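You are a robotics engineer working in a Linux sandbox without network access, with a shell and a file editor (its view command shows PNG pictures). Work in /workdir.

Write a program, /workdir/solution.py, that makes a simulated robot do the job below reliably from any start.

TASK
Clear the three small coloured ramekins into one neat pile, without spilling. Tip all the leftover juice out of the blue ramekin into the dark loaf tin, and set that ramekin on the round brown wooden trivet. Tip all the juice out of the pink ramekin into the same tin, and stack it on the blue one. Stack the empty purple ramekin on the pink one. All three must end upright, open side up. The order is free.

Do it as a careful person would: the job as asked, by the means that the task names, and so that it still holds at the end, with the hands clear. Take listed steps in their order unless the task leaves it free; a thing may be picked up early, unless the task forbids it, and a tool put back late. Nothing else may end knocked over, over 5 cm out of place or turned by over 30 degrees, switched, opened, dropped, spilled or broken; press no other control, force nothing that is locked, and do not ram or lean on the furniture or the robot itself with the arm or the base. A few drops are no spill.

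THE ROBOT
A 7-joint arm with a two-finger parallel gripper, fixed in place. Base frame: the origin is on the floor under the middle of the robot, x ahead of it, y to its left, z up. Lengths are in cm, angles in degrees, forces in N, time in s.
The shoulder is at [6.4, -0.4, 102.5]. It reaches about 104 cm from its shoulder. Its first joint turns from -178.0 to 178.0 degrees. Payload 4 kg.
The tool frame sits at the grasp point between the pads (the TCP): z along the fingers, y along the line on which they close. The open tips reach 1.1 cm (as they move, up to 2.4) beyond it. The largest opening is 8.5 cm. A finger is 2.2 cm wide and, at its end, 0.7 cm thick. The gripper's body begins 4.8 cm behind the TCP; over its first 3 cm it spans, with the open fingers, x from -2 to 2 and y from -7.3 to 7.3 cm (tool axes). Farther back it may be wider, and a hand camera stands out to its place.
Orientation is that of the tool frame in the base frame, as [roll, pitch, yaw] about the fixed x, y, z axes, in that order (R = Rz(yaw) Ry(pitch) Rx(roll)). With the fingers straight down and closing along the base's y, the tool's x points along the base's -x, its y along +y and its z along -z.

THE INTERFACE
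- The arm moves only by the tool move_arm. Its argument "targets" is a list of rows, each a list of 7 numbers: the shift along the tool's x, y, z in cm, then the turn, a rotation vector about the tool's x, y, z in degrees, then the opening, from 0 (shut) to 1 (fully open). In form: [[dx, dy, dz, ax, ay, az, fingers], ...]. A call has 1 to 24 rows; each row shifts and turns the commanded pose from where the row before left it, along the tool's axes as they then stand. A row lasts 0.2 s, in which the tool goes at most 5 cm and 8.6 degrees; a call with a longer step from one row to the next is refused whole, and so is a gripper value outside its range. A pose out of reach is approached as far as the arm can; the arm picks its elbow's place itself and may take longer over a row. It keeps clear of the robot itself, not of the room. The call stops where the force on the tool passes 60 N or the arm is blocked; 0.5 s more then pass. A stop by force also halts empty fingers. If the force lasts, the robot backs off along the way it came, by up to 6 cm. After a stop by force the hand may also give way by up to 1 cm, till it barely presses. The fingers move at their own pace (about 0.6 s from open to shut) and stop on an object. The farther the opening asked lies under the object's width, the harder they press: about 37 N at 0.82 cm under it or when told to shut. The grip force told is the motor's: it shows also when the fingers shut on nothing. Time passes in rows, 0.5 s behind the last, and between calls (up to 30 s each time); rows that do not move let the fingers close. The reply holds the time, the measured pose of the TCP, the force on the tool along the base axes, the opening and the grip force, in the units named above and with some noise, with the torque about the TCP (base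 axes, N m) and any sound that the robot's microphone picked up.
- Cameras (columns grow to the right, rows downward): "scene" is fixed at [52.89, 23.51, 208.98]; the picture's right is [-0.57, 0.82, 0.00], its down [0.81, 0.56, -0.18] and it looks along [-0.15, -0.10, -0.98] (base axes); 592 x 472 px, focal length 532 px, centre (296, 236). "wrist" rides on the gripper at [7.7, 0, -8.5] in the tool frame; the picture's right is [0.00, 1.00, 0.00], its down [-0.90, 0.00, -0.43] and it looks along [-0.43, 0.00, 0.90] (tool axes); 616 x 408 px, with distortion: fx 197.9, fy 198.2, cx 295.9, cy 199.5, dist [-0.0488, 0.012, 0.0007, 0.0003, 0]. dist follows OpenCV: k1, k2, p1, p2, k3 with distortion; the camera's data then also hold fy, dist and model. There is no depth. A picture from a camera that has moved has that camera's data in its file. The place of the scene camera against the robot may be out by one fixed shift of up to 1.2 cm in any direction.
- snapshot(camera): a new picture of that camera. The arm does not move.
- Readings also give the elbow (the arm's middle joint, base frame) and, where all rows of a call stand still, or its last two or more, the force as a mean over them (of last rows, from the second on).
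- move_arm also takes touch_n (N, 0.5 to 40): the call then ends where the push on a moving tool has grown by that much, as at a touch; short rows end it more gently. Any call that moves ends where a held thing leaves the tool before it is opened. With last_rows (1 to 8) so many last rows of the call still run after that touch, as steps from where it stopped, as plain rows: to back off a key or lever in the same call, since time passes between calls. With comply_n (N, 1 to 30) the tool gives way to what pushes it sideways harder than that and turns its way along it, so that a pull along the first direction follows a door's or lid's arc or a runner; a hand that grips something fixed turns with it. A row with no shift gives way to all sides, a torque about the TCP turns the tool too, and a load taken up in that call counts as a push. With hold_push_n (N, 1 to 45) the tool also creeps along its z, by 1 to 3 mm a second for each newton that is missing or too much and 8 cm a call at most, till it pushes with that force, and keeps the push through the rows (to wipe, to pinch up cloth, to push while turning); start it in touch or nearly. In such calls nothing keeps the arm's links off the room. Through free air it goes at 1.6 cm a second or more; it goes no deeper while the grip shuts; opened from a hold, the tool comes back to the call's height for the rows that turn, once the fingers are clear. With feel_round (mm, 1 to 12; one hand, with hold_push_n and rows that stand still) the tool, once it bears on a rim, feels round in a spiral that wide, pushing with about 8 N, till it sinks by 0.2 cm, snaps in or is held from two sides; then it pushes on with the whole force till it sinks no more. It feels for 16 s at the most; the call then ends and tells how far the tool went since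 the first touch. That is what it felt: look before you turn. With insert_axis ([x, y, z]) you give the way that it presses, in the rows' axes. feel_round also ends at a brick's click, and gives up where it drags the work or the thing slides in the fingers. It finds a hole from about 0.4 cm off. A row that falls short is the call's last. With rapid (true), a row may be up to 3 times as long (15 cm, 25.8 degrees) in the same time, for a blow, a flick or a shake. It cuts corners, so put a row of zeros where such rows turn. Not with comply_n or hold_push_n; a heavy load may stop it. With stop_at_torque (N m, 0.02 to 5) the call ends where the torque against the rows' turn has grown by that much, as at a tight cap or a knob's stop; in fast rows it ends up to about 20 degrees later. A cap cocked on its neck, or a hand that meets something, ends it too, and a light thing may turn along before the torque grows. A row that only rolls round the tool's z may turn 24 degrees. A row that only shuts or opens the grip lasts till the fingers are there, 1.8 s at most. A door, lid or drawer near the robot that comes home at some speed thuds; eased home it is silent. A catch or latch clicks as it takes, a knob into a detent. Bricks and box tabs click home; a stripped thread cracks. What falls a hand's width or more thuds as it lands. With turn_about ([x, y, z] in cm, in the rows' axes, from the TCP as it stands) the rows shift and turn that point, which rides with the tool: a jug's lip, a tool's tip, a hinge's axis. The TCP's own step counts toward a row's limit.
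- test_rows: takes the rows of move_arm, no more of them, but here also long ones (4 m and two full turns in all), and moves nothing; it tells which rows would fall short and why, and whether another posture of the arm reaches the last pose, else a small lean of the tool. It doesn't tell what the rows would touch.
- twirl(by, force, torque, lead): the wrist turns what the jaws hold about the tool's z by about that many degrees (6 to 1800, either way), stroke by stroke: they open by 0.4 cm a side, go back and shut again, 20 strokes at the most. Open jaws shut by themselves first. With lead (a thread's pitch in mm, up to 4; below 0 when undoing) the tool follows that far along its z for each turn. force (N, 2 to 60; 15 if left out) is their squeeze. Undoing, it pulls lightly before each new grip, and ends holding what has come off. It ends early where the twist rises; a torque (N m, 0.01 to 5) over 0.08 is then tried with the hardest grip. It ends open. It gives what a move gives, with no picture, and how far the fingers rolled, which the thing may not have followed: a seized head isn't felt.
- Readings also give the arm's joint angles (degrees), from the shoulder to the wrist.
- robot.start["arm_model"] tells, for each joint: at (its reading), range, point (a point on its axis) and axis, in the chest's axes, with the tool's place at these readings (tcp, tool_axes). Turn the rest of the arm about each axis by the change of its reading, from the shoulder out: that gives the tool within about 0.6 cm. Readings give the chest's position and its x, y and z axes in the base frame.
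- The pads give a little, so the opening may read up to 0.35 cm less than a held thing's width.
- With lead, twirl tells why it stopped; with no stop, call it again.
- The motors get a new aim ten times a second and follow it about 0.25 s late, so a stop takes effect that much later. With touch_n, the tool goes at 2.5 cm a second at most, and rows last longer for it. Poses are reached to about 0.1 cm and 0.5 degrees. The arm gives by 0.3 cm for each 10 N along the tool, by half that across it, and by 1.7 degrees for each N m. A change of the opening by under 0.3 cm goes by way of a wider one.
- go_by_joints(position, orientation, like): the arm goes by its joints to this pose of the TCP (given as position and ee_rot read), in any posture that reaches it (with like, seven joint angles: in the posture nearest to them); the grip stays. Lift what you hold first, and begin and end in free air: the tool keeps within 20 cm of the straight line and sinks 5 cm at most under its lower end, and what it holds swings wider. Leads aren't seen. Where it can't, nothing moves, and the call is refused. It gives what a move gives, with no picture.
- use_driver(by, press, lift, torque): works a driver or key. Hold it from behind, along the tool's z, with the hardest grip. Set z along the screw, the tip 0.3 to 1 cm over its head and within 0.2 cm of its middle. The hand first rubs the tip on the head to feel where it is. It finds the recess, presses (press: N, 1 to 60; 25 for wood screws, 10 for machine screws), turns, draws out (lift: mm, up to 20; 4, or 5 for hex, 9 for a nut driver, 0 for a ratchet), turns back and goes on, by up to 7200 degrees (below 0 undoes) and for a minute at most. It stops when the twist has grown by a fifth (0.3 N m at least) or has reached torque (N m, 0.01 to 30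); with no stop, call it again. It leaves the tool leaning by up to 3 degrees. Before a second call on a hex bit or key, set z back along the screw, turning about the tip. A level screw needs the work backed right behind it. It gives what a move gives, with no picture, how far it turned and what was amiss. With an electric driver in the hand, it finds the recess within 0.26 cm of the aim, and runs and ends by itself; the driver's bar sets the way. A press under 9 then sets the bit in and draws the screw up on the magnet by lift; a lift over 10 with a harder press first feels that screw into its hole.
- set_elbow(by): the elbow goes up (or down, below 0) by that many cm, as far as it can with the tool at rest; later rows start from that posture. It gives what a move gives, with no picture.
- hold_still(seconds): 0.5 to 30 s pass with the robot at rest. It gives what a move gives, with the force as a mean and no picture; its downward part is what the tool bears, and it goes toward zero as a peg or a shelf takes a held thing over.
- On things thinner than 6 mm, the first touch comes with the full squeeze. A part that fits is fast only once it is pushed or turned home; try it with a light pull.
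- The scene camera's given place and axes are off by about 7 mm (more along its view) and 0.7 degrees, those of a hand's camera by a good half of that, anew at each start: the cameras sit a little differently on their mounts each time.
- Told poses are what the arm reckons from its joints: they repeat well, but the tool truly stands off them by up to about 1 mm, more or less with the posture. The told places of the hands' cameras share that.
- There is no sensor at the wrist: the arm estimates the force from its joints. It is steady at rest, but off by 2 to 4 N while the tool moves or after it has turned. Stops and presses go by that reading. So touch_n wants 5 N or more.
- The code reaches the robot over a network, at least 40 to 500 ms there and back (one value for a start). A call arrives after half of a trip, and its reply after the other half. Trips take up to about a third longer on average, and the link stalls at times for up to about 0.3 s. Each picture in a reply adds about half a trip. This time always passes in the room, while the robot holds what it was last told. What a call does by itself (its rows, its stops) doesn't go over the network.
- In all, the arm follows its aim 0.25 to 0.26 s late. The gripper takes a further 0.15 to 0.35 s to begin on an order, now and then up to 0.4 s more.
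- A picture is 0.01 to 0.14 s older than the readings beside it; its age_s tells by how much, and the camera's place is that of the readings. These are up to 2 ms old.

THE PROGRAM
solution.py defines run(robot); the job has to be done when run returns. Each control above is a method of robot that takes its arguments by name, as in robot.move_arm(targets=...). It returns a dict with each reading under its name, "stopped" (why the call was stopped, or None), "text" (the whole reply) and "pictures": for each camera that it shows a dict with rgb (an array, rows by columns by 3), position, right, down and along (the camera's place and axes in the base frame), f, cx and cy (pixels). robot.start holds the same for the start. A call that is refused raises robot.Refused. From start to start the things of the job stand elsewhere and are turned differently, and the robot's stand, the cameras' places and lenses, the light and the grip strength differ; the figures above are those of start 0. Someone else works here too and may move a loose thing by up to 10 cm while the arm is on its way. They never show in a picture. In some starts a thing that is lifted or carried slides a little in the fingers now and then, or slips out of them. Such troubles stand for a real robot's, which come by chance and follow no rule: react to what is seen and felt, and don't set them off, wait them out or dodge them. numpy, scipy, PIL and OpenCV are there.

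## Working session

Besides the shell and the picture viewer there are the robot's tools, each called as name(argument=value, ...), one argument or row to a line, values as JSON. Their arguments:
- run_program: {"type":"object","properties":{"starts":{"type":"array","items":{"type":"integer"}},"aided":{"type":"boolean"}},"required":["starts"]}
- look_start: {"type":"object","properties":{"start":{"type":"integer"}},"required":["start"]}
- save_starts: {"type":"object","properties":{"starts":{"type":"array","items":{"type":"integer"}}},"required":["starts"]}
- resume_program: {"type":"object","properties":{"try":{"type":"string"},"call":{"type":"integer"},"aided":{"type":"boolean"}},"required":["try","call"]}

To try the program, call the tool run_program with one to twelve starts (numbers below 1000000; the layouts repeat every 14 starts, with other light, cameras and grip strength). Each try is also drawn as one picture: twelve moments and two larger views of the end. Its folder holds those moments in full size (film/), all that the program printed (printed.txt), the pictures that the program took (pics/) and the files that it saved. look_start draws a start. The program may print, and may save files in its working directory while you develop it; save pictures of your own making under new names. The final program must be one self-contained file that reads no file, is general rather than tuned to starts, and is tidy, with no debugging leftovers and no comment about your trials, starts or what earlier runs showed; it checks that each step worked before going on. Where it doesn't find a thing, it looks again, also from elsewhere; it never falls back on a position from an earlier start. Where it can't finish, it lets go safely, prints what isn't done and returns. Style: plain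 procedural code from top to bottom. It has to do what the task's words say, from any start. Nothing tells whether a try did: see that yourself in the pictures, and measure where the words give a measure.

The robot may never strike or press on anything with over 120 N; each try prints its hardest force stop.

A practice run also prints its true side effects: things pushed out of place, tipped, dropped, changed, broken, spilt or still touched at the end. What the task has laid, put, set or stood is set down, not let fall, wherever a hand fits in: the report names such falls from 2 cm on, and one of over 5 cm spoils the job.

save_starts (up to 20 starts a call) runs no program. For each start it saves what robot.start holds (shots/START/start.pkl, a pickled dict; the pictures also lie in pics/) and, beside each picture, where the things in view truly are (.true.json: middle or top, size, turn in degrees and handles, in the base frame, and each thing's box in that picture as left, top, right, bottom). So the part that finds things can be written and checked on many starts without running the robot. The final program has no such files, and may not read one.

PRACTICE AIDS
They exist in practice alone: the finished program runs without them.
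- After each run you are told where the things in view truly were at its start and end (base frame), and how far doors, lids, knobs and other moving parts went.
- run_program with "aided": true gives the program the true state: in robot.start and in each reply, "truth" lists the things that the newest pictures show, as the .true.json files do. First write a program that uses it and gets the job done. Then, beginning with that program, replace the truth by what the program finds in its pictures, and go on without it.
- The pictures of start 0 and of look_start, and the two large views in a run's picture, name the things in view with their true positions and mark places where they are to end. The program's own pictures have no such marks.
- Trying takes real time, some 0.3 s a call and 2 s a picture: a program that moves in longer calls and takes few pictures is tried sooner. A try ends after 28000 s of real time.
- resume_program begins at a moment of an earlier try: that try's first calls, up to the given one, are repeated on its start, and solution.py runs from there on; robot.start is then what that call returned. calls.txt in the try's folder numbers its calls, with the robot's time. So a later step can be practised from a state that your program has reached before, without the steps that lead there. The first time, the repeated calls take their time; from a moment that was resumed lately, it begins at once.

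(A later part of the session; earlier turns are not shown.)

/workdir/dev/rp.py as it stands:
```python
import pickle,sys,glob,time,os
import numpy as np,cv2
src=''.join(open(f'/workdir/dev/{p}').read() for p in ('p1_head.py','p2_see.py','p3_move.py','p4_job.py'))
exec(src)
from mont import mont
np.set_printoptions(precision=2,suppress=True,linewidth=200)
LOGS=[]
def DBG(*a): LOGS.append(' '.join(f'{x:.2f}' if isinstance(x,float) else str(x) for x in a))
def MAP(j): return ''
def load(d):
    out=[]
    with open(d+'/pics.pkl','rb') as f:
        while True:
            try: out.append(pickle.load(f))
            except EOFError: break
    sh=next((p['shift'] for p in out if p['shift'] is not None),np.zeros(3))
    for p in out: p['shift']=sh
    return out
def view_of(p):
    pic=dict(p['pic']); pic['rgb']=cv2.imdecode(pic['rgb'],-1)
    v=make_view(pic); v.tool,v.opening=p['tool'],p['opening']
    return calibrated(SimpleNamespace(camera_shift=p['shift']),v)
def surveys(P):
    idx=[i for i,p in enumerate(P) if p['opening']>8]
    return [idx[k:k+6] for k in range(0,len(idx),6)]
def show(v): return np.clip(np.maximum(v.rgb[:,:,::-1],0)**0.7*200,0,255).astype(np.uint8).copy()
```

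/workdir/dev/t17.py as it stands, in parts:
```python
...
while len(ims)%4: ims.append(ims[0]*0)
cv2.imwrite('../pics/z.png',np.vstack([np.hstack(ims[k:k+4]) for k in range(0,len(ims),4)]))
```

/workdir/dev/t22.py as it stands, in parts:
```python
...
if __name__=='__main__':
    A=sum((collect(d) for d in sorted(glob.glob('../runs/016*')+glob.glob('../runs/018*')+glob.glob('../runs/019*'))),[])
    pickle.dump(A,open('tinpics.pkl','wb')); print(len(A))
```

run_program(
  starts=[308,309,310,311,312,313,314,315,316,317,318,319],
)

```text
start 308: the program ran to its end; ended at 259 s after 130 calls; force stops 0; side effects: none; picture: runs/020_start308/film.png
truly, at the start (base frame, cm): ramekin middle [71.0, -2.7, 93.3], turned 6.0 degrees; loaf tin middle [43.0, 41.7, 94.5], turned 29.0 degrees; wood slice trivet top [53.0, -32.0, 92.8], turned -90.0 degrees; ramekin middle [39.6, 4.7, 93.3], turned 154.0 degrees; ramekin middle [51.4, -11.2, 93.3], turned -146.0 degrees; orange bottle cap middle [74.3, 12.3, 108.5], turned 178.0 degrees; lid middle [70.3, -13.5, 114.1], turned -152.0 degrees
truly, at the end (base frame, cm): ramekin middle [53.1, -32.4, 95.1], turned -57.0 degrees; loaf tin middle [43.0, 41.7, 94.5], turned 29.0 degrees; ramekin middle [53.2, -32.5, 99.7], turned 111.0 degrees; ramekin middle [53.3, -32.6, 104.3], turned -145.0 degrees; lid middle [70.3, -13.5, 114.1], turned -152.0 degrees; orange bottle cap middle [74.3, 12.3, 108.5], turned 178.0 degrees; cream carton middle [70.3, -13.5, 102.6], turned -152.0 degrees; orange bottle cap middle [79.0, 18.4, 108.5], turned -128.0 degrees; small milk bottle middle [74.3, 12.3, 100.0], turned 178.0 degrees; small milk bottle middle [79.0, 18.4, 100.0], turned -128.0 degrees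; blender speed dial middle [89.1, -27.4, 101.2], turned to 0.0 degrees (shut 0.0, open 170.0); orange bottle cap middle [85.8, 17.2, 94.1], turned -165.0 degrees
truly, parts that move: blender speed dial turns from 0 (shut) to 170 (open) degrees: 0 at the start, 0 to 0 on the way, 0 at the end
Done: the juice is in the tin and the three ramekins are piled on the trivet.

start 309: the program ran to its end; ended at 360 s after 166 calls; force stops 0; side effects: none; picture: runs/020_start309/film.png
truly, at the start (base frame, cm): ramekin middle [71.0, 0.5, 93.3], turned -169.0 degrees; loaf tin middle [64.0, 20.0, 94.5], turned 16.0 degrees; wood slice trivet top [63.0, -32.0, 92.8], turned -90.0 degrees; ramekin middle [52.2, 3.7, 93.3], turned -88.0 degrees; ramekin middle [57.7, -15.3, 93.3], turned 107.0 degrees
truly, at the end (base frame, cm): ramekin middle [63.3, -32.3, 95.1], turned 131.0 degrees; loaf tin middle [64.0, 20.0, 94.5], turned 16.0 degrees; ramekin middle [63.5, -32.4, 99.7], turned -140.0 degrees; ramekin middle [63.7, -32.3, 104.3], turned 95.0 degrees; lid middle [80.3, -13.5, 114.1], turned -152.0 degrees; cream carton middle [80.3, -13.5, 102.6], turned -152.0 degrees; orange bottle cap middle [84.3, 12.3, 108.5], turned 178.0 degrees; small milk bottle middle [84.3, 12.3, 100.0], turned 178.0 degrees; orange bottle cap middle [89.0, 18.3, 108.5], turned -128.0 degrees; small milk bottle middle [89.0, 18.3, 100.0], turned -128.0 degrees; wood slice trivet middle [63.0, -32.0, 91.9], turned -90.0 degrees
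truly, parts that move: blender speed dial turns from 0 (shut) to 170 (open) degrees: 0 at the start, 0 to 0 on the way, 0 at the end
Setback: the wall of the blue ramekin is not between the fingers.
Setback: the wall of the blue ramekin is not between the fingers.
Done: the juice is in the tin and the three ramekins are piled on the trivet.

start 310: the program ran to its end; ended at 286 s after 129 calls; force stops 0; side effects: none; picture: runs/020_start310/film.png
truly, at the start (base frame, cm): ramekin middle [63.3, -17.6, 93.3], turned 74.0 degrees; loaf tin middle [45.3, 37.7, 94.5], turned 86.0 degrees; wood slice trivet top [58.0, -37.0, 92.8], turned -90.0 degrees; ramekin middle [45.3, 11.6, 93.3], turned -37.0 degrees; ramekin middle [58.3, -1.4, 93.3], turned -17.0 degrees; lid middle [75.3, -18.5, 114.1], turned -152.0 degrees
truly, at the end (base frame, cm): ramekin middle [58.2, -37.4, 95.1], turned 26.0 degrees; loaf tin middle [45.3, 37.7, 94.5], turned 86.0 degrees; wood slice trivet top [58.0, -37.0, 92.8], turned -90.0 degrees; ramekin middle [58.4, -37.3, 99.7], turned -49.0 degrees; ramekin middle [58.4, -37.3, 104.3], turned -29.0 degrees; lid middle [75.3, -18.5, 114.1], turned -152.0 degrees; orange bottle cap middle [79.3, 7.3, 108.5], turned 178.0 degrees; cream carton middle [75.3, -18.5, 102.6], turned -152.0 degrees; orange bottle cap middle [84.0, 13.4, 108.5], turned -128.0 degrees; small milk bottle middle [79.3, 7.3, 100.0], turned 178.0 degrees; small milk bottle middle [84.0, 13.4, 100.0], turned -128.0 degrees
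truly, parts that move: blender speed dial turns from 0 (shut) to 170 (open) degrees: 0 at the start, 0 to 0 on the way, 0 at the end
Done: the juice is in the tin and the three ramekins are piled on the trivet.

start 311: the program ran to its end; ended at 290 s after 129 calls; force stops 0; side effects: none; picture: runs/020_start311/film.png
truly, at the start (base frame, cm): ramekin middle [66.2, -2.6, 93.3], turned -167.0 degrees; loaf tin middle [43.2, 28.9, 94.5], turned -35.0 degrees; wood slice trivet top [53.0, -37.0, 92.8], turned -90.0 degrees; ramekin middle [42.1, -6.2, 93.3], turned 111.0 degrees; ramekin middle [44.9, -20.0, 93.3], turned -85.0 degrees; wood slice trivet middle [53.0, -37.0, 91.9], turned -90.0 degrees
truly, at the end (base frame, cm): ramekin middle [53.1, -37.6, 95.1], turned 108.0 degrees; loaf tin middle [43.2, 28.9, 94.5], turned -35.0 degrees; wood slice trivet top [53.0, -37.0, 92.8], turned -90.0 degrees; ramekin middle [53.2, -37.6, 99.7], turned 105.0 degrees; ramekin middle [53.2, -37.6, 104.3], turned -58.0 degrees; lid middle [70.3, -18.5, 114.1], turned -152.0 degrees; orange bottle cap middle [74.3, 7.3, 108.5], turned 178.0 degrees; orange bottle cap middle [79.0, 13.4, 108.5], turned -128.0 degrees; cream carton middle [70.3, -18.5, 102.6], turned -152.0 degrees; small milk bottle middle [74.3, 7.3, 100.0], turned 178.0 degrees; small milk bottle middle [79.0, 13.4, 100.0], turned -128.0 degrees; orange bottle cap middle [85.8, 12.2, 94.1], turned -165.0 degrees
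truly, parts that move: top right drawer unit drawer slides from 0 (shut) to 475 (open) mm: 0 at the start, 0 to 0 on the way, 0 at the end; blender speed dial turns from 0 (shut) to 170 (open) degrees: 0 at the start, 0 to 0 on the way, 0 at the end
Done: the juice is in the tin and the three ramekins are piled on the trivet.

start 312: the program ran to its end; ended at 276 s after 130 calls; force stops 0; side effects: none; picture: runs/020_start312/film.png
truly, at the start (base frame, cm): ramekin middle [69.4, -7.1, 93.3], turned -86.0 degrees; loaf tin middle [66.0, 32.7, 94.5], turned 162.0 degrees; wood slice trivet top [63.0, -27.0, 92.8], turned -90.0 degrees; ramekin middle [47.9, 9.6, 93.3], turned -154.0 degrees; ramekin middle [52.6, -7.9, 93.3], turned 174.0 degrees; wood slice trivet middle [63.0, -27.0, 91.9], turned -90.0 degrees
truly, at the end (base frame, cm): ramekin middle [63.5, -27.3, 95.1], turned -100.0 degrees; loaf tin middle [66.0, 32.7, 94.5], turned 162.0 degrees; ramekin middle [63.7, -27.2, 99.7], turned 162.0 degrees; ramekin middle [63.6, -27.2, 104.3], turned -164.0 degrees; lid middle [80.3, -8.5, 114.1], turned -152.0 degrees; cream carton middle [80.3, -8.5, 102.6], turned -152.0 degrees; orange bottle cap middle [84.3, 17.3, 108.5], turned 178.0 degrees; small milk bottle middle [84.3, 17.3, 100.0], turned 178.0 degrees; orange bottle cap middle [89.0, 23.4, 108.5], turned -128.0 degrees; wood slice trivet middle [63.0, -27.0, 91.9], turned -90.0 degrees
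truly, parts that move: top right drawer unit drawer slides from 0 (shut) to 475 (open) mm: 0 at the start, 0 to 0 on the way, 0 at the end; blender speed dial turns from 0 (shut) to 170 (open) degrees: 0 at the start, 0 to 0 on the way, 0 at the end
Done: the juice is in the tin and the three ramekins are piled on the trivet.

start 313: the program ran to its end; ended at 278 s after 127 calls; force stops 0; side effects: none; picture: runs/020_start313/film.png
truly, at the start (base frame, cm): ramekin middle [60.4, 7.6, 93.3], turned 60.0 degrees; loaf tin middle [52.5, 30.7, 94.5], turned 39.0 degrees; wood slice trivet top [53.0, -27.0, 92.8], turned -90.0 degrees; ramekin middle [47.1, 3.3, 93.3], turned -107.0 degrees; ramekin middle [55.8, -10.0, 93.3], turned -115.0 degrees; lid middle [70.3, -8.5, 114.1], turned -152.0 degrees; cream carton middle [70.3, -8.5, 102.6], turned -152.0 degrees; wood slice trivet middle [53.0, -27.0, 91.9], turned -90.0 degrees
truly, at the end (base frame, cm): ramekin middle [53.0, -27.6, 95.1], turned 13.0 degrees; loaf tin middle [52.5, 30.7, 94.5], turned 39.0 degrees; ramekin middle [53.0, -27.8, 99.7], turned -143.0 degrees; ramekin middle [52.9, -27.9, 104.3], turned -164.0 degrees; lid middle [70.3, -8.5, 114.1], turned -152.0 degrees; cream carton middle [70.3, -8.5, 102.6], turned -152.0 degrees; orange bottle cap middle [74.3, 17.3, 108.5], turned 178.0 degrees; orange bottle cap middle [79.0, 23.4, 108.5], turned -128.0 degrees; small milk bottle middle [74.3, 17.3, 100.0], turned 178.0 degrees; blender speed dial middle [89.1, -22.4, 101.2], turned to 0.0 degrees (shut 0.0, open 170.0); small milk bottle middle [79.0, 23.4, 100.0], turned -128.0 degrees; wood slice trivet middle [53.0, -27.0, 91.9], turned -90.0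 degrees
truly, parts that move: blender speed dial turns from 0 (shut) to 170 (open) degrees: 0 at the start, 0 to 0 on the way, 0 at the end
Done: the juice is in the tin and the three ramekins are piled on the trivet.

start 314: the program ran to its end; ended at 236 s after 128 calls; force stops 0; side effects: none; picture: runs/020_start314/film.png
truly, at the start (base frame, cm): ramekin middle [68.2, -1.5, 93.3], turned 177.0 degrees; loaf tin middle [52.7, 17.5, 94.5], turned -13.0 degrees; wood slice trivet top [63.0, -32.0, 92.8], turned -90.0 degrees; ramekin middle [51.7, 0.4, 93.3], turned -151.0 degrees; ramekin middle [68.4, -15.5, 93.3], turned 63.0 degrees
truly, at the end (base frame, cm): ramekin middle [63.0, -32.4, 95.1], turned 129.0 degrees; loaf tin middle [52.7, 17.5, 94.5], turned -13.0 degrees; ramekin middle [63.1, -32.3, 99.7], turned -169.0 degrees; ramekin middle [63.0, -32.2, 104.3], turned 19.0 degrees; lid middle [80.3, -13.5, 114.1], turned -152.0 degrees; cream carton middle [80.3, -13.5, 102.6], turned -152.0 degrees; orange bottle cap middle [84.3, 12.3, 108.5], turned 178.0 degrees; orange bottle cap middle [89.0, 18.3, 108.5], turned -128.0 degrees; small milk bottle middle [84.3, 12.3, 100.0], turned 178.0 degrees; small milk bottle middle [89.0, 18.3, 100.0], turned -128.0 degrees; wood slice trivet middle [63.0, -32.0, 91.9], turned -90.0 degrees
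truly, parts that move: blender speed dial turns from 0 (shut) to 170 (open) degrees: 0 at the start, 0 to 0 on the way, 0 at the end
Done: the juice is in the tin and the three ramekins are piled on the trivet.

start 315: the program ran to its end; ended at 297 s after 143 calls; force stops 0; side effects: none; picture: runs/020_start315/film.png
truly, at the start (base frame, cm): ramekin middle [70.4, -4.9, 93.3], turned 166.0 degrees; loaf tin middle [44.9, 21.7, 94.5], turned 161.0 degrees; wood slice trivet top [53.0, -37.0, 92.8], turned -90.0 degrees; ramekin middle [43.5, -14.6, 93.3], turned 9.0 degrees; ramekin middle [38.2, -33.9, 93.3], turned -105.0 degrees; orange bottle cap middle [74.3, 7.3, 108.5], turned 178.0 degrees
truly, at the end (base frame, cm): ramekin middle [53.1, -37.3, 95.1], turned 51.0 degrees; loaf tin middle [44.9, 21.7, 94.5], turned 161.0 degrees; wood slice trivet top [53.0, -37.0, 92.8], turned -90.0 degrees; ramekin middle [53.2, -37.4, 99.7], turned 13.0 degrees; ramekin middle [53.3, -37.5, 104.3], turned -69.0 degrees; lid middle [70.3, -18.5, 114.1], turned -152.0 degrees; orange bottle cap middle [74.3, 7.3, 108.5], turned 178.0 degrees; orange bottle cap middle [79.0, 13.3, 108.5], turned -128.0 degrees; cream carton middle [70.3, -18.5, 102.6], turned -152.0 degrees; small milk bottle middle [74.3, 7.3, 100.0], turned 178.0 degrees; small milk bottle middle [79.0, 13.3, 100.0], turned -128.0 degrees; orange bottle cap middle [85.8, 12.1, 94.1], turned -165.0 degrees
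truly, parts that move: blender speed dial turns from 0 (shut) to 170 (open) degrees: 0 at the start, 0 to 0 on the way, 0 at the end
Setback: the purple ramekin is no longer where it was.
Done: the juice is in the tin and the three ramekins are piled on the trivet.

start 316: the program ran to its end; ended at 329 s after 161 calls; force stops 0; side effects: none; picture: runs/020_start316/film.png
truly, at the start (base frame, cm): ramekin middle [54.1, 9.4, 93.3], turned -23.0 degrees; loaf tin middle [50.1, 27.1, 94.5], turned -167.0 degrees; wood slice trivet top [53.0, -27.0, 92.8], turned -90.0 degrees; ramekin middle [42.9, -5.5, 93.3], turned -165.0 degrees; ramekin middle [58.5, -5.2, 93.3], turned 82.0 degrees; lid middle [70.3, -8.5, 114.1], turned -152.0 degrees; orange bottle cap middle [74.3, 17.3, 108.5], turned 178.0 degrees; cream carton middle [70.3, -8.5, 102.6], turned -152.0 degrees
truly, at the end (base frame, cm): ramekin middle [53.0, -27.2, 95.1], turned -58.0 degrees; loaf tin middle [50.1, 27.1, 94.5], turned -167.0 degrees; ramekin middle [53.1, -27.2, 99.7], turned 175.0 degrees; ramekin middle [53.2, -27.3, 104.3], turned 37.0 degrees; lid middle [70.3, -8.5, 114.1], turned -152.0 degrees; cream carton middle [70.3, -8.5, 102.6], turned -152.0 degrees; orange bottle cap middle [74.3, 17.3, 108.5], turned 178.0 degrees; orange bottle cap middle [79.0, 23.3, 108.5], turned -128.0 degrees; small milk bottle middle [74.3, 17.3, 100.0], turned 178.0 degrees; blender speed dial middle [89.1, -22.4, 101.2], turned to 0.0 degrees (shut 0.0, open 170.0); small milk bottle middle [79.0, 23.3, 100.0], turned -128.0 degrees; wood slice trivet middle [53.0, -27.0, 91.9], turned -90.0 degrees
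truly, parts that move: blender speed dial turns from 0 (shut) to 170 (open) degrees: 0 at the start, 0 to 0 on the way, 0 at the end
Setback: the pink ramekin has slid in the fingers.
Done: the juice is in the tin and the three ramekins are piled on the trivet.

start 317: the program ran to its end; ended at 347 s after 172 calls; force stops 0; side effects: spilled 6 ml or g; something was spilt; picture: runs/020_start317/film.png
truly, at the start (base frame, cm): ramekin middle [73.2, 0.2, 93.3], turned 93.0 degrees; loaf tin middle [43.8, 25.0, 94.5], turned -153.0 degrees; wood slice trivet top [53.0, -32.0, 92.8], turned -90.0 degrees; ramekin middle [47.4, 6.3, 93.3], turned 90.0 degrees; ramekin middle [40.7, -17.1, 93.3], turned -92.0 degrees; orange bottle cap middle [74.3, 12.3, 108.5], turned 178.0 degrees; lid middle [70.3, -13.5, 114.1], turned -152.0 degrees
truly, at the end (base frame, cm): ramekin middle [52.8, -32.3, 95.1], turned -10.0 degrees; loaf tin middle [43.8, 25.0, 94.5], turned -153.0 degrees; ramekin middle [52.8, -32.4, 99.7], turned 41.0 degrees; ramekin middle [52.7, -32.3, 104.3], turned -81.0 degrees; lid middle [70.3, -13.5, 114.1], turned -152.0 degrees; orange bottle cap middle [74.3, 12.3, 108.5], turned 178.0 degrees; cream carton middle [70.3, -13.5, 102.6], turned -152.0 degrees; orange bottle cap middle [79.0, 18.3, 108.5], turned -128.0 degrees; small milk bottle middle [74.3, 12.3, 100.0], turned 178.0 degrees; small milk bottle middle [79.0, 18.3, 100.0], turned -128.0 degrees; blender speed dial middle [89.1, -27.4, 101.2], turned to 0.0 degrees (shut 0.0, open 170.0); orange bottle cap middle [85.8, 17.1, 94.1], turned -165.0 degrees
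truly, parts that move: blender speed dial turns from 0 (shut) to 170 (open) degrees: 0 at the start, 0 to 0 on the way, 0 at the end
Setback: the blue ramekin slipped out of the fingers.
Setback: the pink ramekin slipped out of the fingers.
Done: the juice is in the tin and the three ramekins are piled on the trivet.

start 318: the program ran to its end; ended at 244 s after 129 calls; force stops 0; side effects: none; picture: runs/020_start318/film.png
truly, at the start (base frame, cm): ramekin middle [59.4, 4.7, 93.3], turned 31.0 degrees; loaf tin middle [47.9, 31.5, 94.5], turned 3.0 degrees; wood slice trivet top [58.0, -32.0, 92.8], turned -90.0 degrees; ramekin middle [43.1, 2.0, 93.3], turned 46.0 degrees; ramekin middle [57.4, -10.8, 93.3], turned 131.0 degrees; lid middle [75.3, -13.5, 114.1], turned -152.0 degrees; orange bottle cap middle [79.3, 12.3, 108.5], turned 178.0 degrees
truly, at the end (base frame, cm): ramekin middle [58.0, -32.4, 95.1], turned 4.0 degrees; loaf tin middle [47.9, 31.5, 94.5], turned 3.0 degrees; ramekin middle [58.2, -32.4, 99.7], turned 40.0 degrees; ramekin middle [58.1, -32.4, 104.3], turned 152.0 degrees; lid middle [75.3, -13.5, 114.1], turned -152.0 degrees; orange bottle cap middle [79.3, 12.3, 108.5], turned 178.0 degrees; cream carton middle [75.3, -13.5, 102.6], turned -152.0 degrees; orange bottle cap middle [84.0, 18.3, 108.5], turned -128.0 degrees; small milk bottle middle [79.3, 12.3, 100.0], turned 178.0 degrees; small milk bottle middle [84.0, 18.3, 100.0], turned -128.0 degrees; wood slice trivet middle [58.0, -32.0, 91.9], turned -90.0 degrees
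truly, parts that move: top right drawer unit drawer slides from 0 (shut) to 475 (open) mm: 0 at the start, 0 to 0 on the way, 0 at the end; blender speed dial turns from 0 (shut) to 170 (open) degrees: 0 at the start, 0 to 0 on the way, 0 at the end
Done: the juice is in the tin and the three ramekins are piled on the trivet.

start 319: the program ran to its end; ended at 619 s after 264 calls; force stops 0; side effects: none; picture: runs/020_start319/film.png
truly, at the start (base frame, cm): ramekin middle [70.6, 7.1, 93.3], turned -11.0 degrees; loaf tin middle [48.4, 30.6, 94.5], turned 171.0 degrees; wood slice trivet top [53.0, -27.0, 92.8], turned -90.0 degrees; ramekin middle [58.4, -11.0, 93.3], turned -166.0 degrees; ramekin middle [44.3, -5.9, 93.3], turned -18.0 degrees; lid middle [70.3, -8.5, 114.1], turned -152.0 degrees; wood slice trivet middle [53.0, -27.0, 91.9], turned -90.0 degrees; cream carton middle [70.3, -8.5, 102.6], turned -152.0 degrees
truly, at the end (base frame, cm): ramekin middle [53.1, -27.5, 95.1], turned -125.0 degrees; loaf tin middle [48.4, 30.6, 94.5], turned 171.0 degrees; ramekin middle [53.3, -27.5, 99.7], turned -171.0 degrees; ramekin middle [53.2, -27.7, 104.3], turned -31.0 degrees; lid middle [70.3, -8.5, 114.1], turned -152.0 degrees; cream carton middle [70.3, -8.5, 102.6], turned -152.0 degrees; orange bottle cap middle [74.3, 17.3, 108.5], turned 178.0 degrees; orange bottle cap middle [79.0, 23.3, 108.5], turned -128.0 degrees; small milk bottle middle [74.3, 17.3, 100.0], turned 178.0 degrees; blender speed dial middle [89.1, -22.4, 101.2], turned to 0.0 degrees (shut 0.0, open 170.0); small milk bottle middle [79.0, 23.3, 100.0], turned -128.0 degrees; wood slice trivet middle [53.0, -27.0, 91.9], turned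 -90.0 degrees
truly, parts that move: blender speed dial turns from 0 (shut) to 170 (open) degrees: 0 at the start, 0 to 0 on the way, 0 at the end; top right drawer unit drawer slides from 0 (shut) to 475 (open) mm: 0 at the start, 0 to 0 on the way, 0 at the end; second right drawer unit drawer slides from 0 (shut) to 475 (open) mm: 0 at the start, 0 to 0 on the way, 0 at the end
Setback: juice stays in the pink ramekin.
Setback: juice stays in the pink ramekin.
Setback: the purple ramekin is no longer where it was.
Done: the juice is in the tin and the three ramekins are piled on the trivet.
```

```bash
cd /workdir && python3 dev/st.py 020; cat dev/lg.py
```

```text
020_start308 T258 el 123.0 |q| [ 61  61  50 114  77 100  54] q4min 37.0 q6min 55.0 tin 0.7 tv 0.74 |bl+1 L0 y28 c5.7 p0.7 ts1.00 |pi+1 L0 y8 c3.7 p0.9 ts1.00 |pu+1 L0 y-14 c2.9
020_start309 T360 el 121.0 |q| [ 37  64  39 108  82  93  50] q4min 42.0 q6min 41.0 tin 0.73 tv 0.76 |bl+1 L6 y50 c6.6 SB:n is not between the fingers |bl+1 L6 y40 c5.4 SB:n is not between the fingers |bl+1 L6 y50 c5.8 first0.5 p0.7 ts1.00 foot[-0.08, 0.02, 0.44] |pi+1 L12 y34 c3.0 p0.3 ts1.00 foot[0.01, -0.07, 0.27] |pu+1 L18 y-17 c2.7 foot[0.12, 0.0, 0.3]
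020_start310 T285 el 123.0 |q| [ 53  61  51 101  79  99  56] q4min 35.0 q6min 50.0 tin 0.82 tv 0.76 |bl+1 L0 y33 c4.8 p0.6 ts0.98 |pi+1 L0 y16 c5.7 p0.5 ts1.00 |pu+1 L12 y-1 c2.9
020_start311 T289 el 133.0 |q| [ 48  44  27 122  90 102  74] q4min 37.0 q6min 56.0 tin 0.68 tv 0.76 |bl+1 L0 y57 c4.3 p0.9 ts0.88 |pi+1 L0 y-10 c3.5 p0.9 ts0.86 |pu+1 L0 y-27 c4.1
020_start312 T275 el 116.0 |q| [ 74  72  47 116  65 110  52] q4min 18.0 q6min 36.0 tin 0.79 tv 0.74 |bl+1 L25 y-6 c1.0 p0.1 ts1.00 slide0.1/6 |pi-1 L18 y13 c6.5 p1.5 slide0.2/6 ts1.00 route131 |pu+1 L6 y-10 c5.5 route105
020_start313 T277 el 127.0 |q| [ 48  55  37 101  80 101  56] q4min 41.0 q6min 59.0 tin 0.86 tv 0.7 |bl+1 L0 y18 c3.2 p0.5 ts1.00 |pi+1 L0 y4 c3.4 p0.6 ts1.00 |pu+1 L0 y18 c3.0
020_start314 T236 el 130.0 |q| [ 38  50  27 119  94  97  71] q4min 36.0 q6min 48.0 tin 0.68 tv 0.76 |bl+1 L0 y39 c6.3 p0.8 ts0.98 |pi+1 L6 y21 c4.5 p0.6 ts0.94 |pu+1 L18 y16 c2.5
020_start315 T297 el 132.0 |q| [ 43  45  27 127  89 105  78] q4min 40.0 q6min 58.0 tin 0.69 tv 0.72 |bl+1 L0 y76 c6.1 p0.9 ts0.95 |pi+1 L0 y-21 c3.6 p0.9 ts0.94 |pu+1 L0 y-46 c3.4 SB:in is no longer where it was |pu+1 L0 y-37 c3.4
020_start316 T329 el 128.0 |q| [ 41  53  37 116  88 100  70] q4min 45.0 q6min 54.0 tin 0.84 tv 0.74 |bl+1 L0 y11 c3.1 p0.7 ts1.00 |pi+1 L0 y-8 c3.2 p0.7 ts1.00 slide0.5/0 p0.8 ts1.00 slide0.7/0 SB:ekin has slid in the fingers |pi+1 L0 y11 c2.3 slide0.6/0 |pu+1 L0 y14 c2.6
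020_start317 T347 el 131.0 |q| [ 51  48  30 126  90 105  78] q4min 23.0 q6min 58.0 tin 0.76 tv 0.74 |bl+1 L0 y80 c9.1 SB:n slipped out of the fingers route76 |bl+1 L0 y71 c5.5 p0.8 ts1.00 |pi+1 L0 y9 c3.5 SB:n slipped out of the fingers |pi+1 L0 y9 c3.6 p0.8 ts1.00 |pu+1 L0 y-26 c2.6
020_start318 T244 el 126.0 |q| [ 46  57  45 108  80 105  57] q4min 32.0 q6min 57.0 tin 0.74 tv 0.75 |bl+1 L0 y5 c2.9 p0.6 slide0.4/1 ts0.96 slide0.3/0 |pi+1 L0 y3 c3.5 p0.6 ts0.89 |pu+1 L0 y-12 c4.8
020_start319 T619 el 127.0 |q| [102  54  46 117  89 104  76] q4min 44.0 q6min 49.0 tin 0.83 tv 0.74 |bl+1 L0 y86 c5.7 p0.6 ts0.90 |pi-1 L0 y-22 c4.6 p0.7 ts0.94 p0.7 ts0.92 p0.7 ts0.92 SB:ce stays in the pink ramekin |pi-1 L0 y-22 c4.4 p0.7 ts0.92 p0.7 ts0.92 p0.7 ts0.93 SB:ce stays in the pink ramekin |pi-1 L0 y-21 c4.5 p0.6 ts0.95 p0.7 ts0.92 p0.7 ts0.90 |pu+1 L0 y-8 c2.5 SB:in is no longer where it was |pu+1 L0 y-17 c2.6
import sys,re
# compact log: truth only when changed
last={}
skip=tuple(sys.argv[2].split(',')) if len(sys.argv)>2 else ('sent','cand','hue','route','fit','pouryaw')
lo,hi=(int(x) for x in sys.argv[3].split('-')) if len(sys.argv)>3 else (0,9999)
n=0
for l in open(sys.argv[1]+'/log.txt'):
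    l=l.rstrip()
    if l.startswith('PIC'):
        n=int(l.split()[1])
        items=re.findall(r'[a-z]{3}\[[^\]]*\]\d*',l); new=[i for i in items if i not in last]
        last=set(items)
        if lo<=n<=hi and (new or len(sys.argv)>3): print('PIC',n,*new)
        continue
    if l.startswith(skip) and 'STOP' not in l: continue
    if lo<=n<=hi: print(re.sub(r' +',' ',l)[:200])
```

```bash
cd /workdir && python3 dev/lg.py runs/020_start317 cand,fit,pouryaw,gap,route,tin,trivet 6-9 | cut -c1-220; echo ......; grep -n "SETB" runs/020_start317/log.txt; grep -B12 -A3 "SETB" runs/020_start317/log.txt | grep -v "^gap\|^fit" | cut -c1-200
```

```text
PIC 6
sent 2 {} t=41.0 p=[68.98, 0.82, 98.96] op=2.52 F=[-2.6, 0.2, -5.2] q=[-1, 45, -6, 50, 5, 82, 77] el=132
sent 11 {touch_n: 10} t=43.9 p=[69.03, 0.92, 94.41] op=2.52 F=[-0.3, -0.5, -0.8] q=[-2, 46, -6, 56, 5, 74, 76] el=132
PIC 7
sent 2 {} t=46.0 p=[69.02, 0.95, 94.47] op=0.68 F=[0.4, -1.0, 0.7] q=[-1, 46, -6, 56, 6, 74, 76] el=132
sent 8 {} t=48.3 p=[69.01, 0.89, 103.94] op=0.0 F=[1.5, -0.3, -0.7] q=[-1, 45, -6, 41, 5, 90, 77] el=133
SETBACK the blue ramekin slipped out of the fingers
sent 2 {} t=49.9 p=[69.01, 0.88, 103.92] op=2.2 F=[-0.3, 0.0, 0.0] q=[-1, 45, -6, 41, 5, 90, 77] el=133
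sent 8 {} t=52.2 p=[68.97, 0.9, 110.36] op=2.2 F=[0.2, 0.2, -0.3] q=[0, 48, -5, 23, 6, 105, 78] el=131
sent 4 {} t=54.0 p=[60.97, 0.82, 110.34] op=2.2 F=[-0.4, -1.1, -0.1] q=[-2, 31, -7, 55, 5, 90, 77] el=139
sent 17 {} t=58.1 p=[34.99, 2.91, 126.06] op=2.2 F=[0.5, 1.0, -0.1] q=[-5, -18, -8, 86, -1, 87, -3] el=142
sent 2 {} t=59.7 p=[35.06, 3.03, 125.96] op=8.53 F=[-0.9, 0.1, -1.6] q=[-5, -18, -7, 86, -1, 86, -3] el=142
PIC 8
sent 3 {} t=61.3 p=[29.98, 2.97, 126.08] op=8.53 F=[-0.4, 0.4, -1.2] q=[-2, -24, -6, 89, -1, 90, -4] el=141
PIC 9
sent 4 {} t=63.0 p=[35.0, -2.96, 125.92] op=8.53 F=[-0.8, 1.2, -1.3] q=[-1, -18, 5, 87, -1, 87, 7] el=142
......
58:SETBACK the blue ramekin slipped out of the fingers
240:SETBACK the pink ramekin slipped out of the fingers
sent 17 {} t=39.5 p=[69.09, 1.27, 101.01] op=2.52 F=[-2.9, -1.0, -5.5] q=[-1, 44, -6, 47, 5, 84, 77] el=133  
PIC 6 
sent 2 {} t=41.0 p=[68.98, 0.82, 98.96] op=2.52 F=[-2.6, 0.2, -5.2] q=[-1, 45, -6, 50, 5, 82, 77] el=132  
sent 11 {touch_n: 10} t=43.9 p=[69.03, 0.92, 94.41] op=2.52 F=[-0.3, -0.5, -0.8] q=[-2, 46, -6, 56, 5, 74, 76] el=132  
PIC 7 
sent 2 {} t=46.0 p=[69.02, 0.95, 94.47] op=0.68 F=[0.4, -1.0, 0.7] q=[-1, 46, -6, 56, 6, 74, 76] el=132  
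sent 8 {} t=48.3 p=[69.01, 0.89, 103.94] op=0.0 F=[1.5, -0.3, -0.7] q=[-1, 45, -6, 41, 5, 90, 77] el=133  
SETBACK the blue ramekin slipped out of the fingers
sent 2 {} t=49.9 p=[69.01, 0.88, 103.92] op=2.2 F=[-0.3, 0.0, 0.0] q=[-1, 45, -6, 41, 5, 90, 77] el=133  
sent 8 {} t=52.2 p=[68.97, 0.9, 110.36] op=2.2 F=[0.2, 0.2, -0.3] q=[0, 48, -5, 23, 6, 105, 78] el=131  
--
sent 12 {} t=175.1 p=[46.62, 10.51, 101.0] op=2.6 F=[0.4, 0.4, -2.6] q=[22, 17, 6, 93, 2, 70, -8] el=143  
PIC 29 
sent 2 {} t=176.5 p=[46.79, 10.31, 99.0] op=2.6 F=[0.6, 0.9, -1.1] q=[22, 19, 6, 94, 2, 68, -8] el=142  
sent 11 {touch_n: 10} t=179.5 p=[46.59, 10.38, 94.37] op=2.6 F=[0.4, 0.1, 0.5] q=[21, 21, 6, 100, 2, 59, -8] el=142  
PIC 30 
sent 2 {} t=181.3 p=[46.65, 10.38, 94.43] op=0.65 F=[-0.5, -0.5, 0.7] q=[21, 21, 6, 100, 2, 59, -8] el=142  
sent 8 {} t=183.5 p=[46.62, 10.44, 102.55] op=0.0 F=[-1.5, -0.2, -1.2] q=[21, 17, 6, 91, 2, 73, -8] el=143  STOP stopped in row 8: the held thing left the tool; the commanded pose is now the measured 
SETBACK the pink ramekin slipped out of the fingers
sent 2 {} t=185.0 p=[46.65, 10.45, 102.49] op=2.2 F=[0.0, 1.3, -1.8] q=[21, 17, 6, 91, 2, 73, -8] el=143  
sent 8 {} t=187.2 p=[46.57, 10.4, 109.02] op=2.2 F=[0.2, 0.0, -0.5] q=[21, 15, 6, 81, 2, 84, -7] el=143  
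```

```bash
cd /workdir && grep -B9 "SETB" runs/020_start309/log.txt | cut -c1-220; echo; grep "^held\|^grip" runs/020_start319/log.txt | cut -c1-150; echo;  grep "^held\|^grip" runs/020_start316/log.txt | cut -c1-150
```

```text
sent 12 {} t=41.9 p=[68.57, 3.08, 101.2] op=2.55 F=[-3.6, -1.3, 0.6] q=[1, 41, -2, 53, -1, 79, 48] el=134  
PIC 6 
fit blue [71.07  0.32 95.73] [ 0.04  0.11  0.06 -0.02 -0.02  0.63] 0.99 0.22
gap (2.88 7)
sent 2 {} t=43.7 p=[67.75, 2.85, 99.42] op=2.55 F=[-3.8, -1.1, 0.9] q=[0, 40, -2, 58, -1, 75, 49] el=135  
gap (1.05 0)
sent 11 {touch_n: 10} t=46.8 p=[67.85, 2.91, 94.74] op=2.55 F=[-1.1, -0.3, 0.1] q=[1, 42, -2, 64, 0, 67, 48] el=134  
PIC 7 
fit blue [71.13  0.21 95.77] [ 0.01 -0.3   0.04 -0.08 -0.08  0.18] 0.59 0.28
SETBACK the wall of the blue ramekin is not between the fingers
--
sent 10 {} t=84.1 p=[69.0, 3.6, 101.17] op=2.55 F=[-0.9, 0.0, 1.1] q=[2, 42, -2, 52, 1, 79, 37] el=134  
PIC 14 
fit blue [71.1   0.3  95.74] [ 0.08  0.12  0.06 -0.04 -0.02  0.64] 0.99 0.25
gap (3.13 7)
sent 2 {} t=85.7 p=[68.26, 3.35, 99.4] op=2.55 F=[-0.7, -0.1, 0.9] q=[2, 41, -1, 57, 0, 75, 38] el=134  
gap (1.06 0)
sent 11 {touch_n: 10} t=88.7 p=[68.37, 3.4, 94.76] op=2.55 F=[-1.0, 0.0, 0.8] q=[2, 42, -1, 63, 0, 68, 38] el=134  
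PIC 15 
fit blue [71.13  0.19 95.77] [ 0.08 -0.01  0.03 -0.08 -0.02  0.12] 0.56 0.14
SETBACK the wall of the blue ramekin is not between the fingers

grip blue 1 0 86.43 5.67 [ 5.67  8.25 10.94 13.38 16.35 23.22 11.38 12.8  14.89 17.58]
held [ 70.48   7.24 102.72] [ 0.06  0.02 -0.02] [0.18 0.48 0.  ] juice 0.97
held [ 48.19  34.77 102.15] [-0.06  0.04  0.05] [-0.18  0.81 -0.  ] juice 0.98
held [ 48.19  34.76 102.12] [-0.09  0.08  0.01] [-0.45  1.04 -0.  ] juice 0.05
held [ 44.08 -32.03 102.98] [-0.13  0.02  0.04] [-0.77  0.27 -0.  ] juice 0.12
held [ 53.06 -27.34  98.16] [-0.08  0.04  0.08] [-0.38  0.62  0.  ] juice 0.11
held [ 53.01 -27.39  95.17] [-0.07  0.04  0.05] [-0.26  0.52  0.  ] juice 0.09
grip pink -1 0 -21.64 4.60 [ 4.66  7.38 10.01 12.73 16.09  4.6   7.43 10.41 13.39 16.99]
held [ 58.12 -11.03 102.73] [-0.19 -0.05  0.02] [0.26 0.19 0.  ] juice 0.97
held [ 52.53  28.75 102.35] [-0.04  0.01  0.14] [0.57 0.42 0.  ] juice 0.98
held [ 52.71  28.42 102.07] [-0.09 -0.02  0.02] [1.19 0.49 0.  ] juice 0.07
held [ 52.75  28.6  102.14] [-0.01 -0.03  0.1 ] [0.95 0.35 0.  ] juice 0.07
held [ 52.77  28.59 102.23] [-0.05 -0.02  0.16] [0.91 0.76 0.  ] juice 0.08
held [ 52.79  28.54 102.08] [-0.03 -0.03  0.17] [0.76 0.6  0.  ] juice 0.08
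held [ 52.71  28.43 102.07] [-0.03 -0.02  0.11] [ 1.07  0.65 -0.  ] juice 0.08
grip pink -1 0 -21.64 4.38 [ 4.39  7.18  9.84 12.61 16.02  4.38  7.2  10.17 13.24 16.89]
held [ 58.2  -10.9  102.75] [-0.14 -0.04  0.02] [0.19 0.16 0.  ] juice 0.05
held [ 52.67  28.5  102.12] [ 0.01 -0.01  0.14] [0.67 0.21 0.  ] juice 0.07
held [ 52.77  28.43 102.05] [-0.03 -0.05  0.12] [0.73 0.42 0.  ] juice 0.07
held [ 52.68  28.34 102.1 ] [-0.06  0.01  0.06] [0.88 0.45 0.  ] juice 0.07
held [ 52.7   28.37 102.11] [-0.05 -0.01  0.06] [ 1.02  0.46 -0.  ] juice 0.07
held [ 52.71  28.34 102.06] [-0.04 -0.03  0.09] [ 0.79  0.65 -0.  ] juice 0.07
held [ 52.78  28.34 102.19] [-0.02 -0.02  0.01] [ 1.03  0.61 -0.  ] juice 0.07
grip pink -1 0 -21.49 4.49 [ 4.53  7.28  9.93 12.69 16.1   4.49  7.35 10.3  13.34 16.95]
held [ 58.22 -10.83 102.79] [-0.15 -0.04  0.12] [-0.09  0.38  0.  ] juice 0.04
held [ 52.63  28.63 102.13] [-0.04 -0.05  0.07] [ 0.84  0.21 -0.  ] juice 0.07
held [ 52.79  28.44 102.18] [0.01 0.   0.11] [ 0.68  0.52 -0.  ] juice 0.06
held [ 52.78  28.4  102.1 ] [-0.01 -0.02  0.21] [ 0.79  0.45 -0.  ] juice 0.07
held [ 52.71  28.19 102.14] [-0.07 -0.01  0.11] [ 1.1   0.38 -0.  ] juice 0.06
held [ 52.99  29.19 102.12] [0.01 0.01 0.24] [0.77 0.37 0.  ] juice 0.06
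held [ 52.99  29.11 102.11] [-0.04  0.01  0.07] [ 1.17  0.37 -0.  ] juice 0.05
held [ 52.76 -16.34 102.65] [-0.17 -0.08  0.08] [1.18 0.19 0.  ] juice 0.05
held [ 53.04 -27.35 102.67] [-0.18 -0.06  0.1 ] [ 0.98  0.67 -0.  ] juice 0.07
held [ 53.13 -27.46  99.65] [-0.17 -0.06  0.1 ] [ 0.83  0.47 -0.  ] juice 0.07
grip purple 1 0 -8.46 2.49 [ 2.49  5.54  8.63 11.79 15.6   3.52  6.57  9.66 12.81 16.61]
grip purple 1 0 -16.77 2.63 [ 2.63  5.67  8.73 11.86 15.65  3.88  6.98 10.06 13.21 17.  ]
held [ 50.01 -13.39 102.77] [-0.1   0.02  0.02] [-0.06 -0.42 -0.  ] juice 0.00
held [ 43.94 -32.01 107.37] [-0.13  0.02  0.05] [ 0.08 -0.43  0.  ] juice 0.00
held [ 53.18 -27.43 107.32] [-0.16 -0.01  0.09] [ 0.62 -0.61 -0.  ] juice 0.00
held [ 53.11 -27.67 104.3 ] [-0.13 -0.01  0.06] [-0.18 -0.95  0.  ] juice 0.00

grip blue 1 0 11.15 3.08 [ 3.08  6.05  9.1  12.21 15.91  4.13  7.04 10.04 13.15 16.83]
held [ 54.01   9.4  102.8 ] [-0.03  0.01  0.09] [-0.1   0.46 -0.  ] juice 0.97
held [ 49.55  31.34 102.07] [-0.04  0.02  0.08] [-0.42  0.06 -0.  ] juice 0.98
held [ 49.63  31.36 101.99] [-0.09  0.02 -0.07] [-1.21 -0.17 -0.  ] juice 0.00
held [ 44.11 -32.2  102.45] [-0.09  0.04 -0.27] [-0.99 -1.13 -0.  ] juice 0.00
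held [ 53.1  -27.17  98.05] [-0.06  0.01 -0.32] [-1.29 -1.48 -0.  ] juice 0.00
held [ 52.9  -27.17  95.11] [-0.09  0.06 -0.22] [-1.64 -1.42 -0.  ] juice 0.00
grip pink 1 0 -8.32 3.17 [ 3.17  6.09  9.11 12.21 15.89  4.2   7.11 10.11 13.23 16.9 ]
held [ 42.82  -5.46 102.73] [-0.01 -0.02  0.01] [-0.07 -0.12 -0.  ] juice 0.97
held [ 49.85  31.27 102.16] [-0.02  0.04  0.08] [0.19 0.01 0.  ] juice 0.98
held [ 49.9   31.17 101.61] [ 0.05 -0.01 -0.44] [-0.28 -0.01  0.  ] juice 0.06
held [ 50.68  31.25 101.98] [-0.02 -0.04 -0.47] [-0.53 -0.03  0.  ] juice 0.08
held [ 50.69  31.32 101.44] [ 0.04 -0.05 -1.19] [-0.81  0.41  0.1 ] juice 0.02
grip pink 1 0 11.15 2.33 [ 2.33  5.42  8.56 11.76 15.71  3.31  6.39  9.51 12.7  16.55]
held [ 54.27   9.38 102.73] [-0.04  0.01 -0.06] [-0.3   0.08 -0.  ] juice 0.03
held [ 44.37 -32.37 102.55] [0.02 0.01 0.02] [-0.74  0.1  -0.  ] juice 0.05
held [ 53.04 -27.01 102.65] [-0.03  0.02 -0.06] [-0.72  0.31  0.  ] juice 0.04
held [ 53.08 -27.2   99.73] [ 0.02  0.03 -0.62] [-0.64  0.3  -0.  ] juice 0.03
grip purple 1 0 14.43 2.58 [ 2.58  5.47  8.58 11.71 15.56  4.01  6.81  9.76 12.79 16.57]
held [ 58.42  -5.22 102.67] [-0.1   0.   -0.05] [-0.86  1.06 -0.  ] juice 0.00
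held [ 44.49 -32.2  107.41] [-0.05  0.07  0.06] [-0.35  0.95  0.  ] juice 0.00
held [ 53.14 -27.11 107.33] [-0.07  0.05  0.01] [-0.37  0.88  0.  ] juice 0.00
held [ 53.13 -27.28 104.3 ] [-0.09  0.06 -0.04] [-0.84  0.9   0.  ] juice 0.00
```

```bash
cd /workdir/dev && cat t17.py mont.py; cat > t27.py <<'E'
from rp import *
ims=[]
for a in sys.argv[1:]:
    d,ii=a.split(':'); P=load(glob.glob('../runs/'+d+'*')[0])
    for i in ii.split(','):
        p=P[int(i)]; im=cv2.imdecode(p['pic']['rgb'],-1)[:,:,::-1].copy()
        cv2.putText(im,f'{d[-3:]}:{i}',(5,20),0,0.6,(0,0,255),2); ims.append(im)
while len(ims)%2: ims.append(ims[0]*0)
cv2.imwrite('../pics/z.png',np.vstack([np.hstack(ims[k:k+2]) for k in range(0,len(ims),2)]))
E
grep -n "^PIC\|^held" ../runs/020_start319/log.txt | cut -c1-110 | sed -n 7,40p; python3 t27.py 020_start319:10,11,24,25 020_start309:7,15
```

```text
from rp import *
d=sys.argv[1]; P=load(d)
idx=[i for i,p in enumerate(P) if p['opening']<8][:int(sys.argv[2]) if len(sys.argv)>2 else 12]
ims=[]
for i in idx:
    v=view_of(P[i]); im=show(v)
    if P[i]['hold'] is not None: hide(v,cup_outline(compose(v.tool,P[i]['hold'])))
    cs,_=cv2.findContours((v.free<0.5).astype(np.uint8),cv2.RETR_LIST,cv2.CHAIN_APPROX_NONE); cv2.drawContours(im,cs,-1,(0,255,0),1)
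    cv2.putText(im,str(i),(5,25),0,0.9,(0,0,255),2); ims.append(cv2.resize(im,None,fx=.62,fy=.62,interpolation=cv2.INTER_AREA))
while len(ims)%4: ims.append(ims[0]*0)
cv2.imwrite('../pics/z.png',np.vstack([np.hstack(ims[k:k+4]) for k in range(0,len(ims),4)]))
import sys,cv2,numpy as np
def mont(files,out,cols=3,scale=1.0,crop=None):
    ims=[]
    for f in files:
        im=cv2.imread(f) if isinstance(f,str) else f
        if crop: im=im[crop[1]:crop[3],crop[0]:crop[2]]
        im=cv2.resize(im,None,fx=scale,fy=scale,interpolation=cv2.INTER_CUBIC if scale>1 else cv2.INTER_AREA)
        if isinstance(f,str): cv2.putText(im,f.split('/')[-1][:-4],(3,14),0,0.5,(0,255,0),1)
        ims.append(im)
    h=max(i.shape[0] for i in ims); w=max(i.shape[1] for i in ims)
    rows=(len(ims)+cols-1)//cols
    M=np.zeros((h*rows,w*cols,3),np.uint8)
    for k,i in enumerate(ims): M[k//cols*h:k//cols*h+i.shape[0],k%cols*w:k%cols*w+i.shape[1]]=i
    cv2.imwrite(out,M)
if __name__=='__main__':
    mont(sys.argv[4:],sys.argv[1],int(sys.argv[2]),float(sys.argv[3]))
47:PIC 6 
53:PIC 7 
58:PIC 8 
60:held [ 70.48   7.24 102.72] [ 0.06  0.02 -0.02] [0.18 0.48 0.  ] juice 0.97
67:PIC 9 
69:held [ 48.19  34.77 102.15] [-0.06  0.04  0.05] [-0.18  0.81 -0.  ] juice 0.98
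78:PIC 10 
80:held [ 48.19  34.76 102.12] [-0.09  0.08  0.01] [-0.45  1.04 -0.  ] juice 0.05
86:PIC 11 
88:held [ 44.08 -32.03 102.98] [-0.13  0.02  0.04] [-0.77  0.27 -0.  ] juice 0.12
92:PIC 12 
94:held [ 53.06 -27.34  98.16] [-0.08  0.04  0.08] [-0.38  0.62  0.  ] juice 0.11
99:PIC 13 
101:held [ 53.01 -27.39  95.17] [-0.07  0.04  0.05] [-0.26  0.52  0.  ] juice 0.09
106:PIC 14 
114:PIC 15 
117:PIC 16 
120:PIC 17 
123:PIC 18 
126:PIC 19 
129:PIC 20 
152:PIC 21 
158:PIC 22 
163:PIC 23 
165:held [ 58.12 -11.03 102.73] [-0.19 -0.05  0.02] [0.26 0.19 0.  ] juice 0.97
172:PIC 24 
174:held [ 52.53  28.75 102.35] [-0.04  0.01  0.14] [0.57 0.42 0.  ] juice 0.98
183:PIC 25 
185:held [ 52.71  28.42 102.07] [-0.09 -0.02  0.02] [1.19 0.49 0.  ] juice 0.07
190:PIC 26 
192:held [ 52.75  28.6  102.14] [-0.01 -0.03  0.1 ] [0.95 0.35 0.  ] juice 0.07
201:PIC 27 
203:held [ 52.77  28.59 102.23] [-0.05 -0.02  0.16] [0.91 0.76 0.  ] juice 0.08
208:PIC 28 
```

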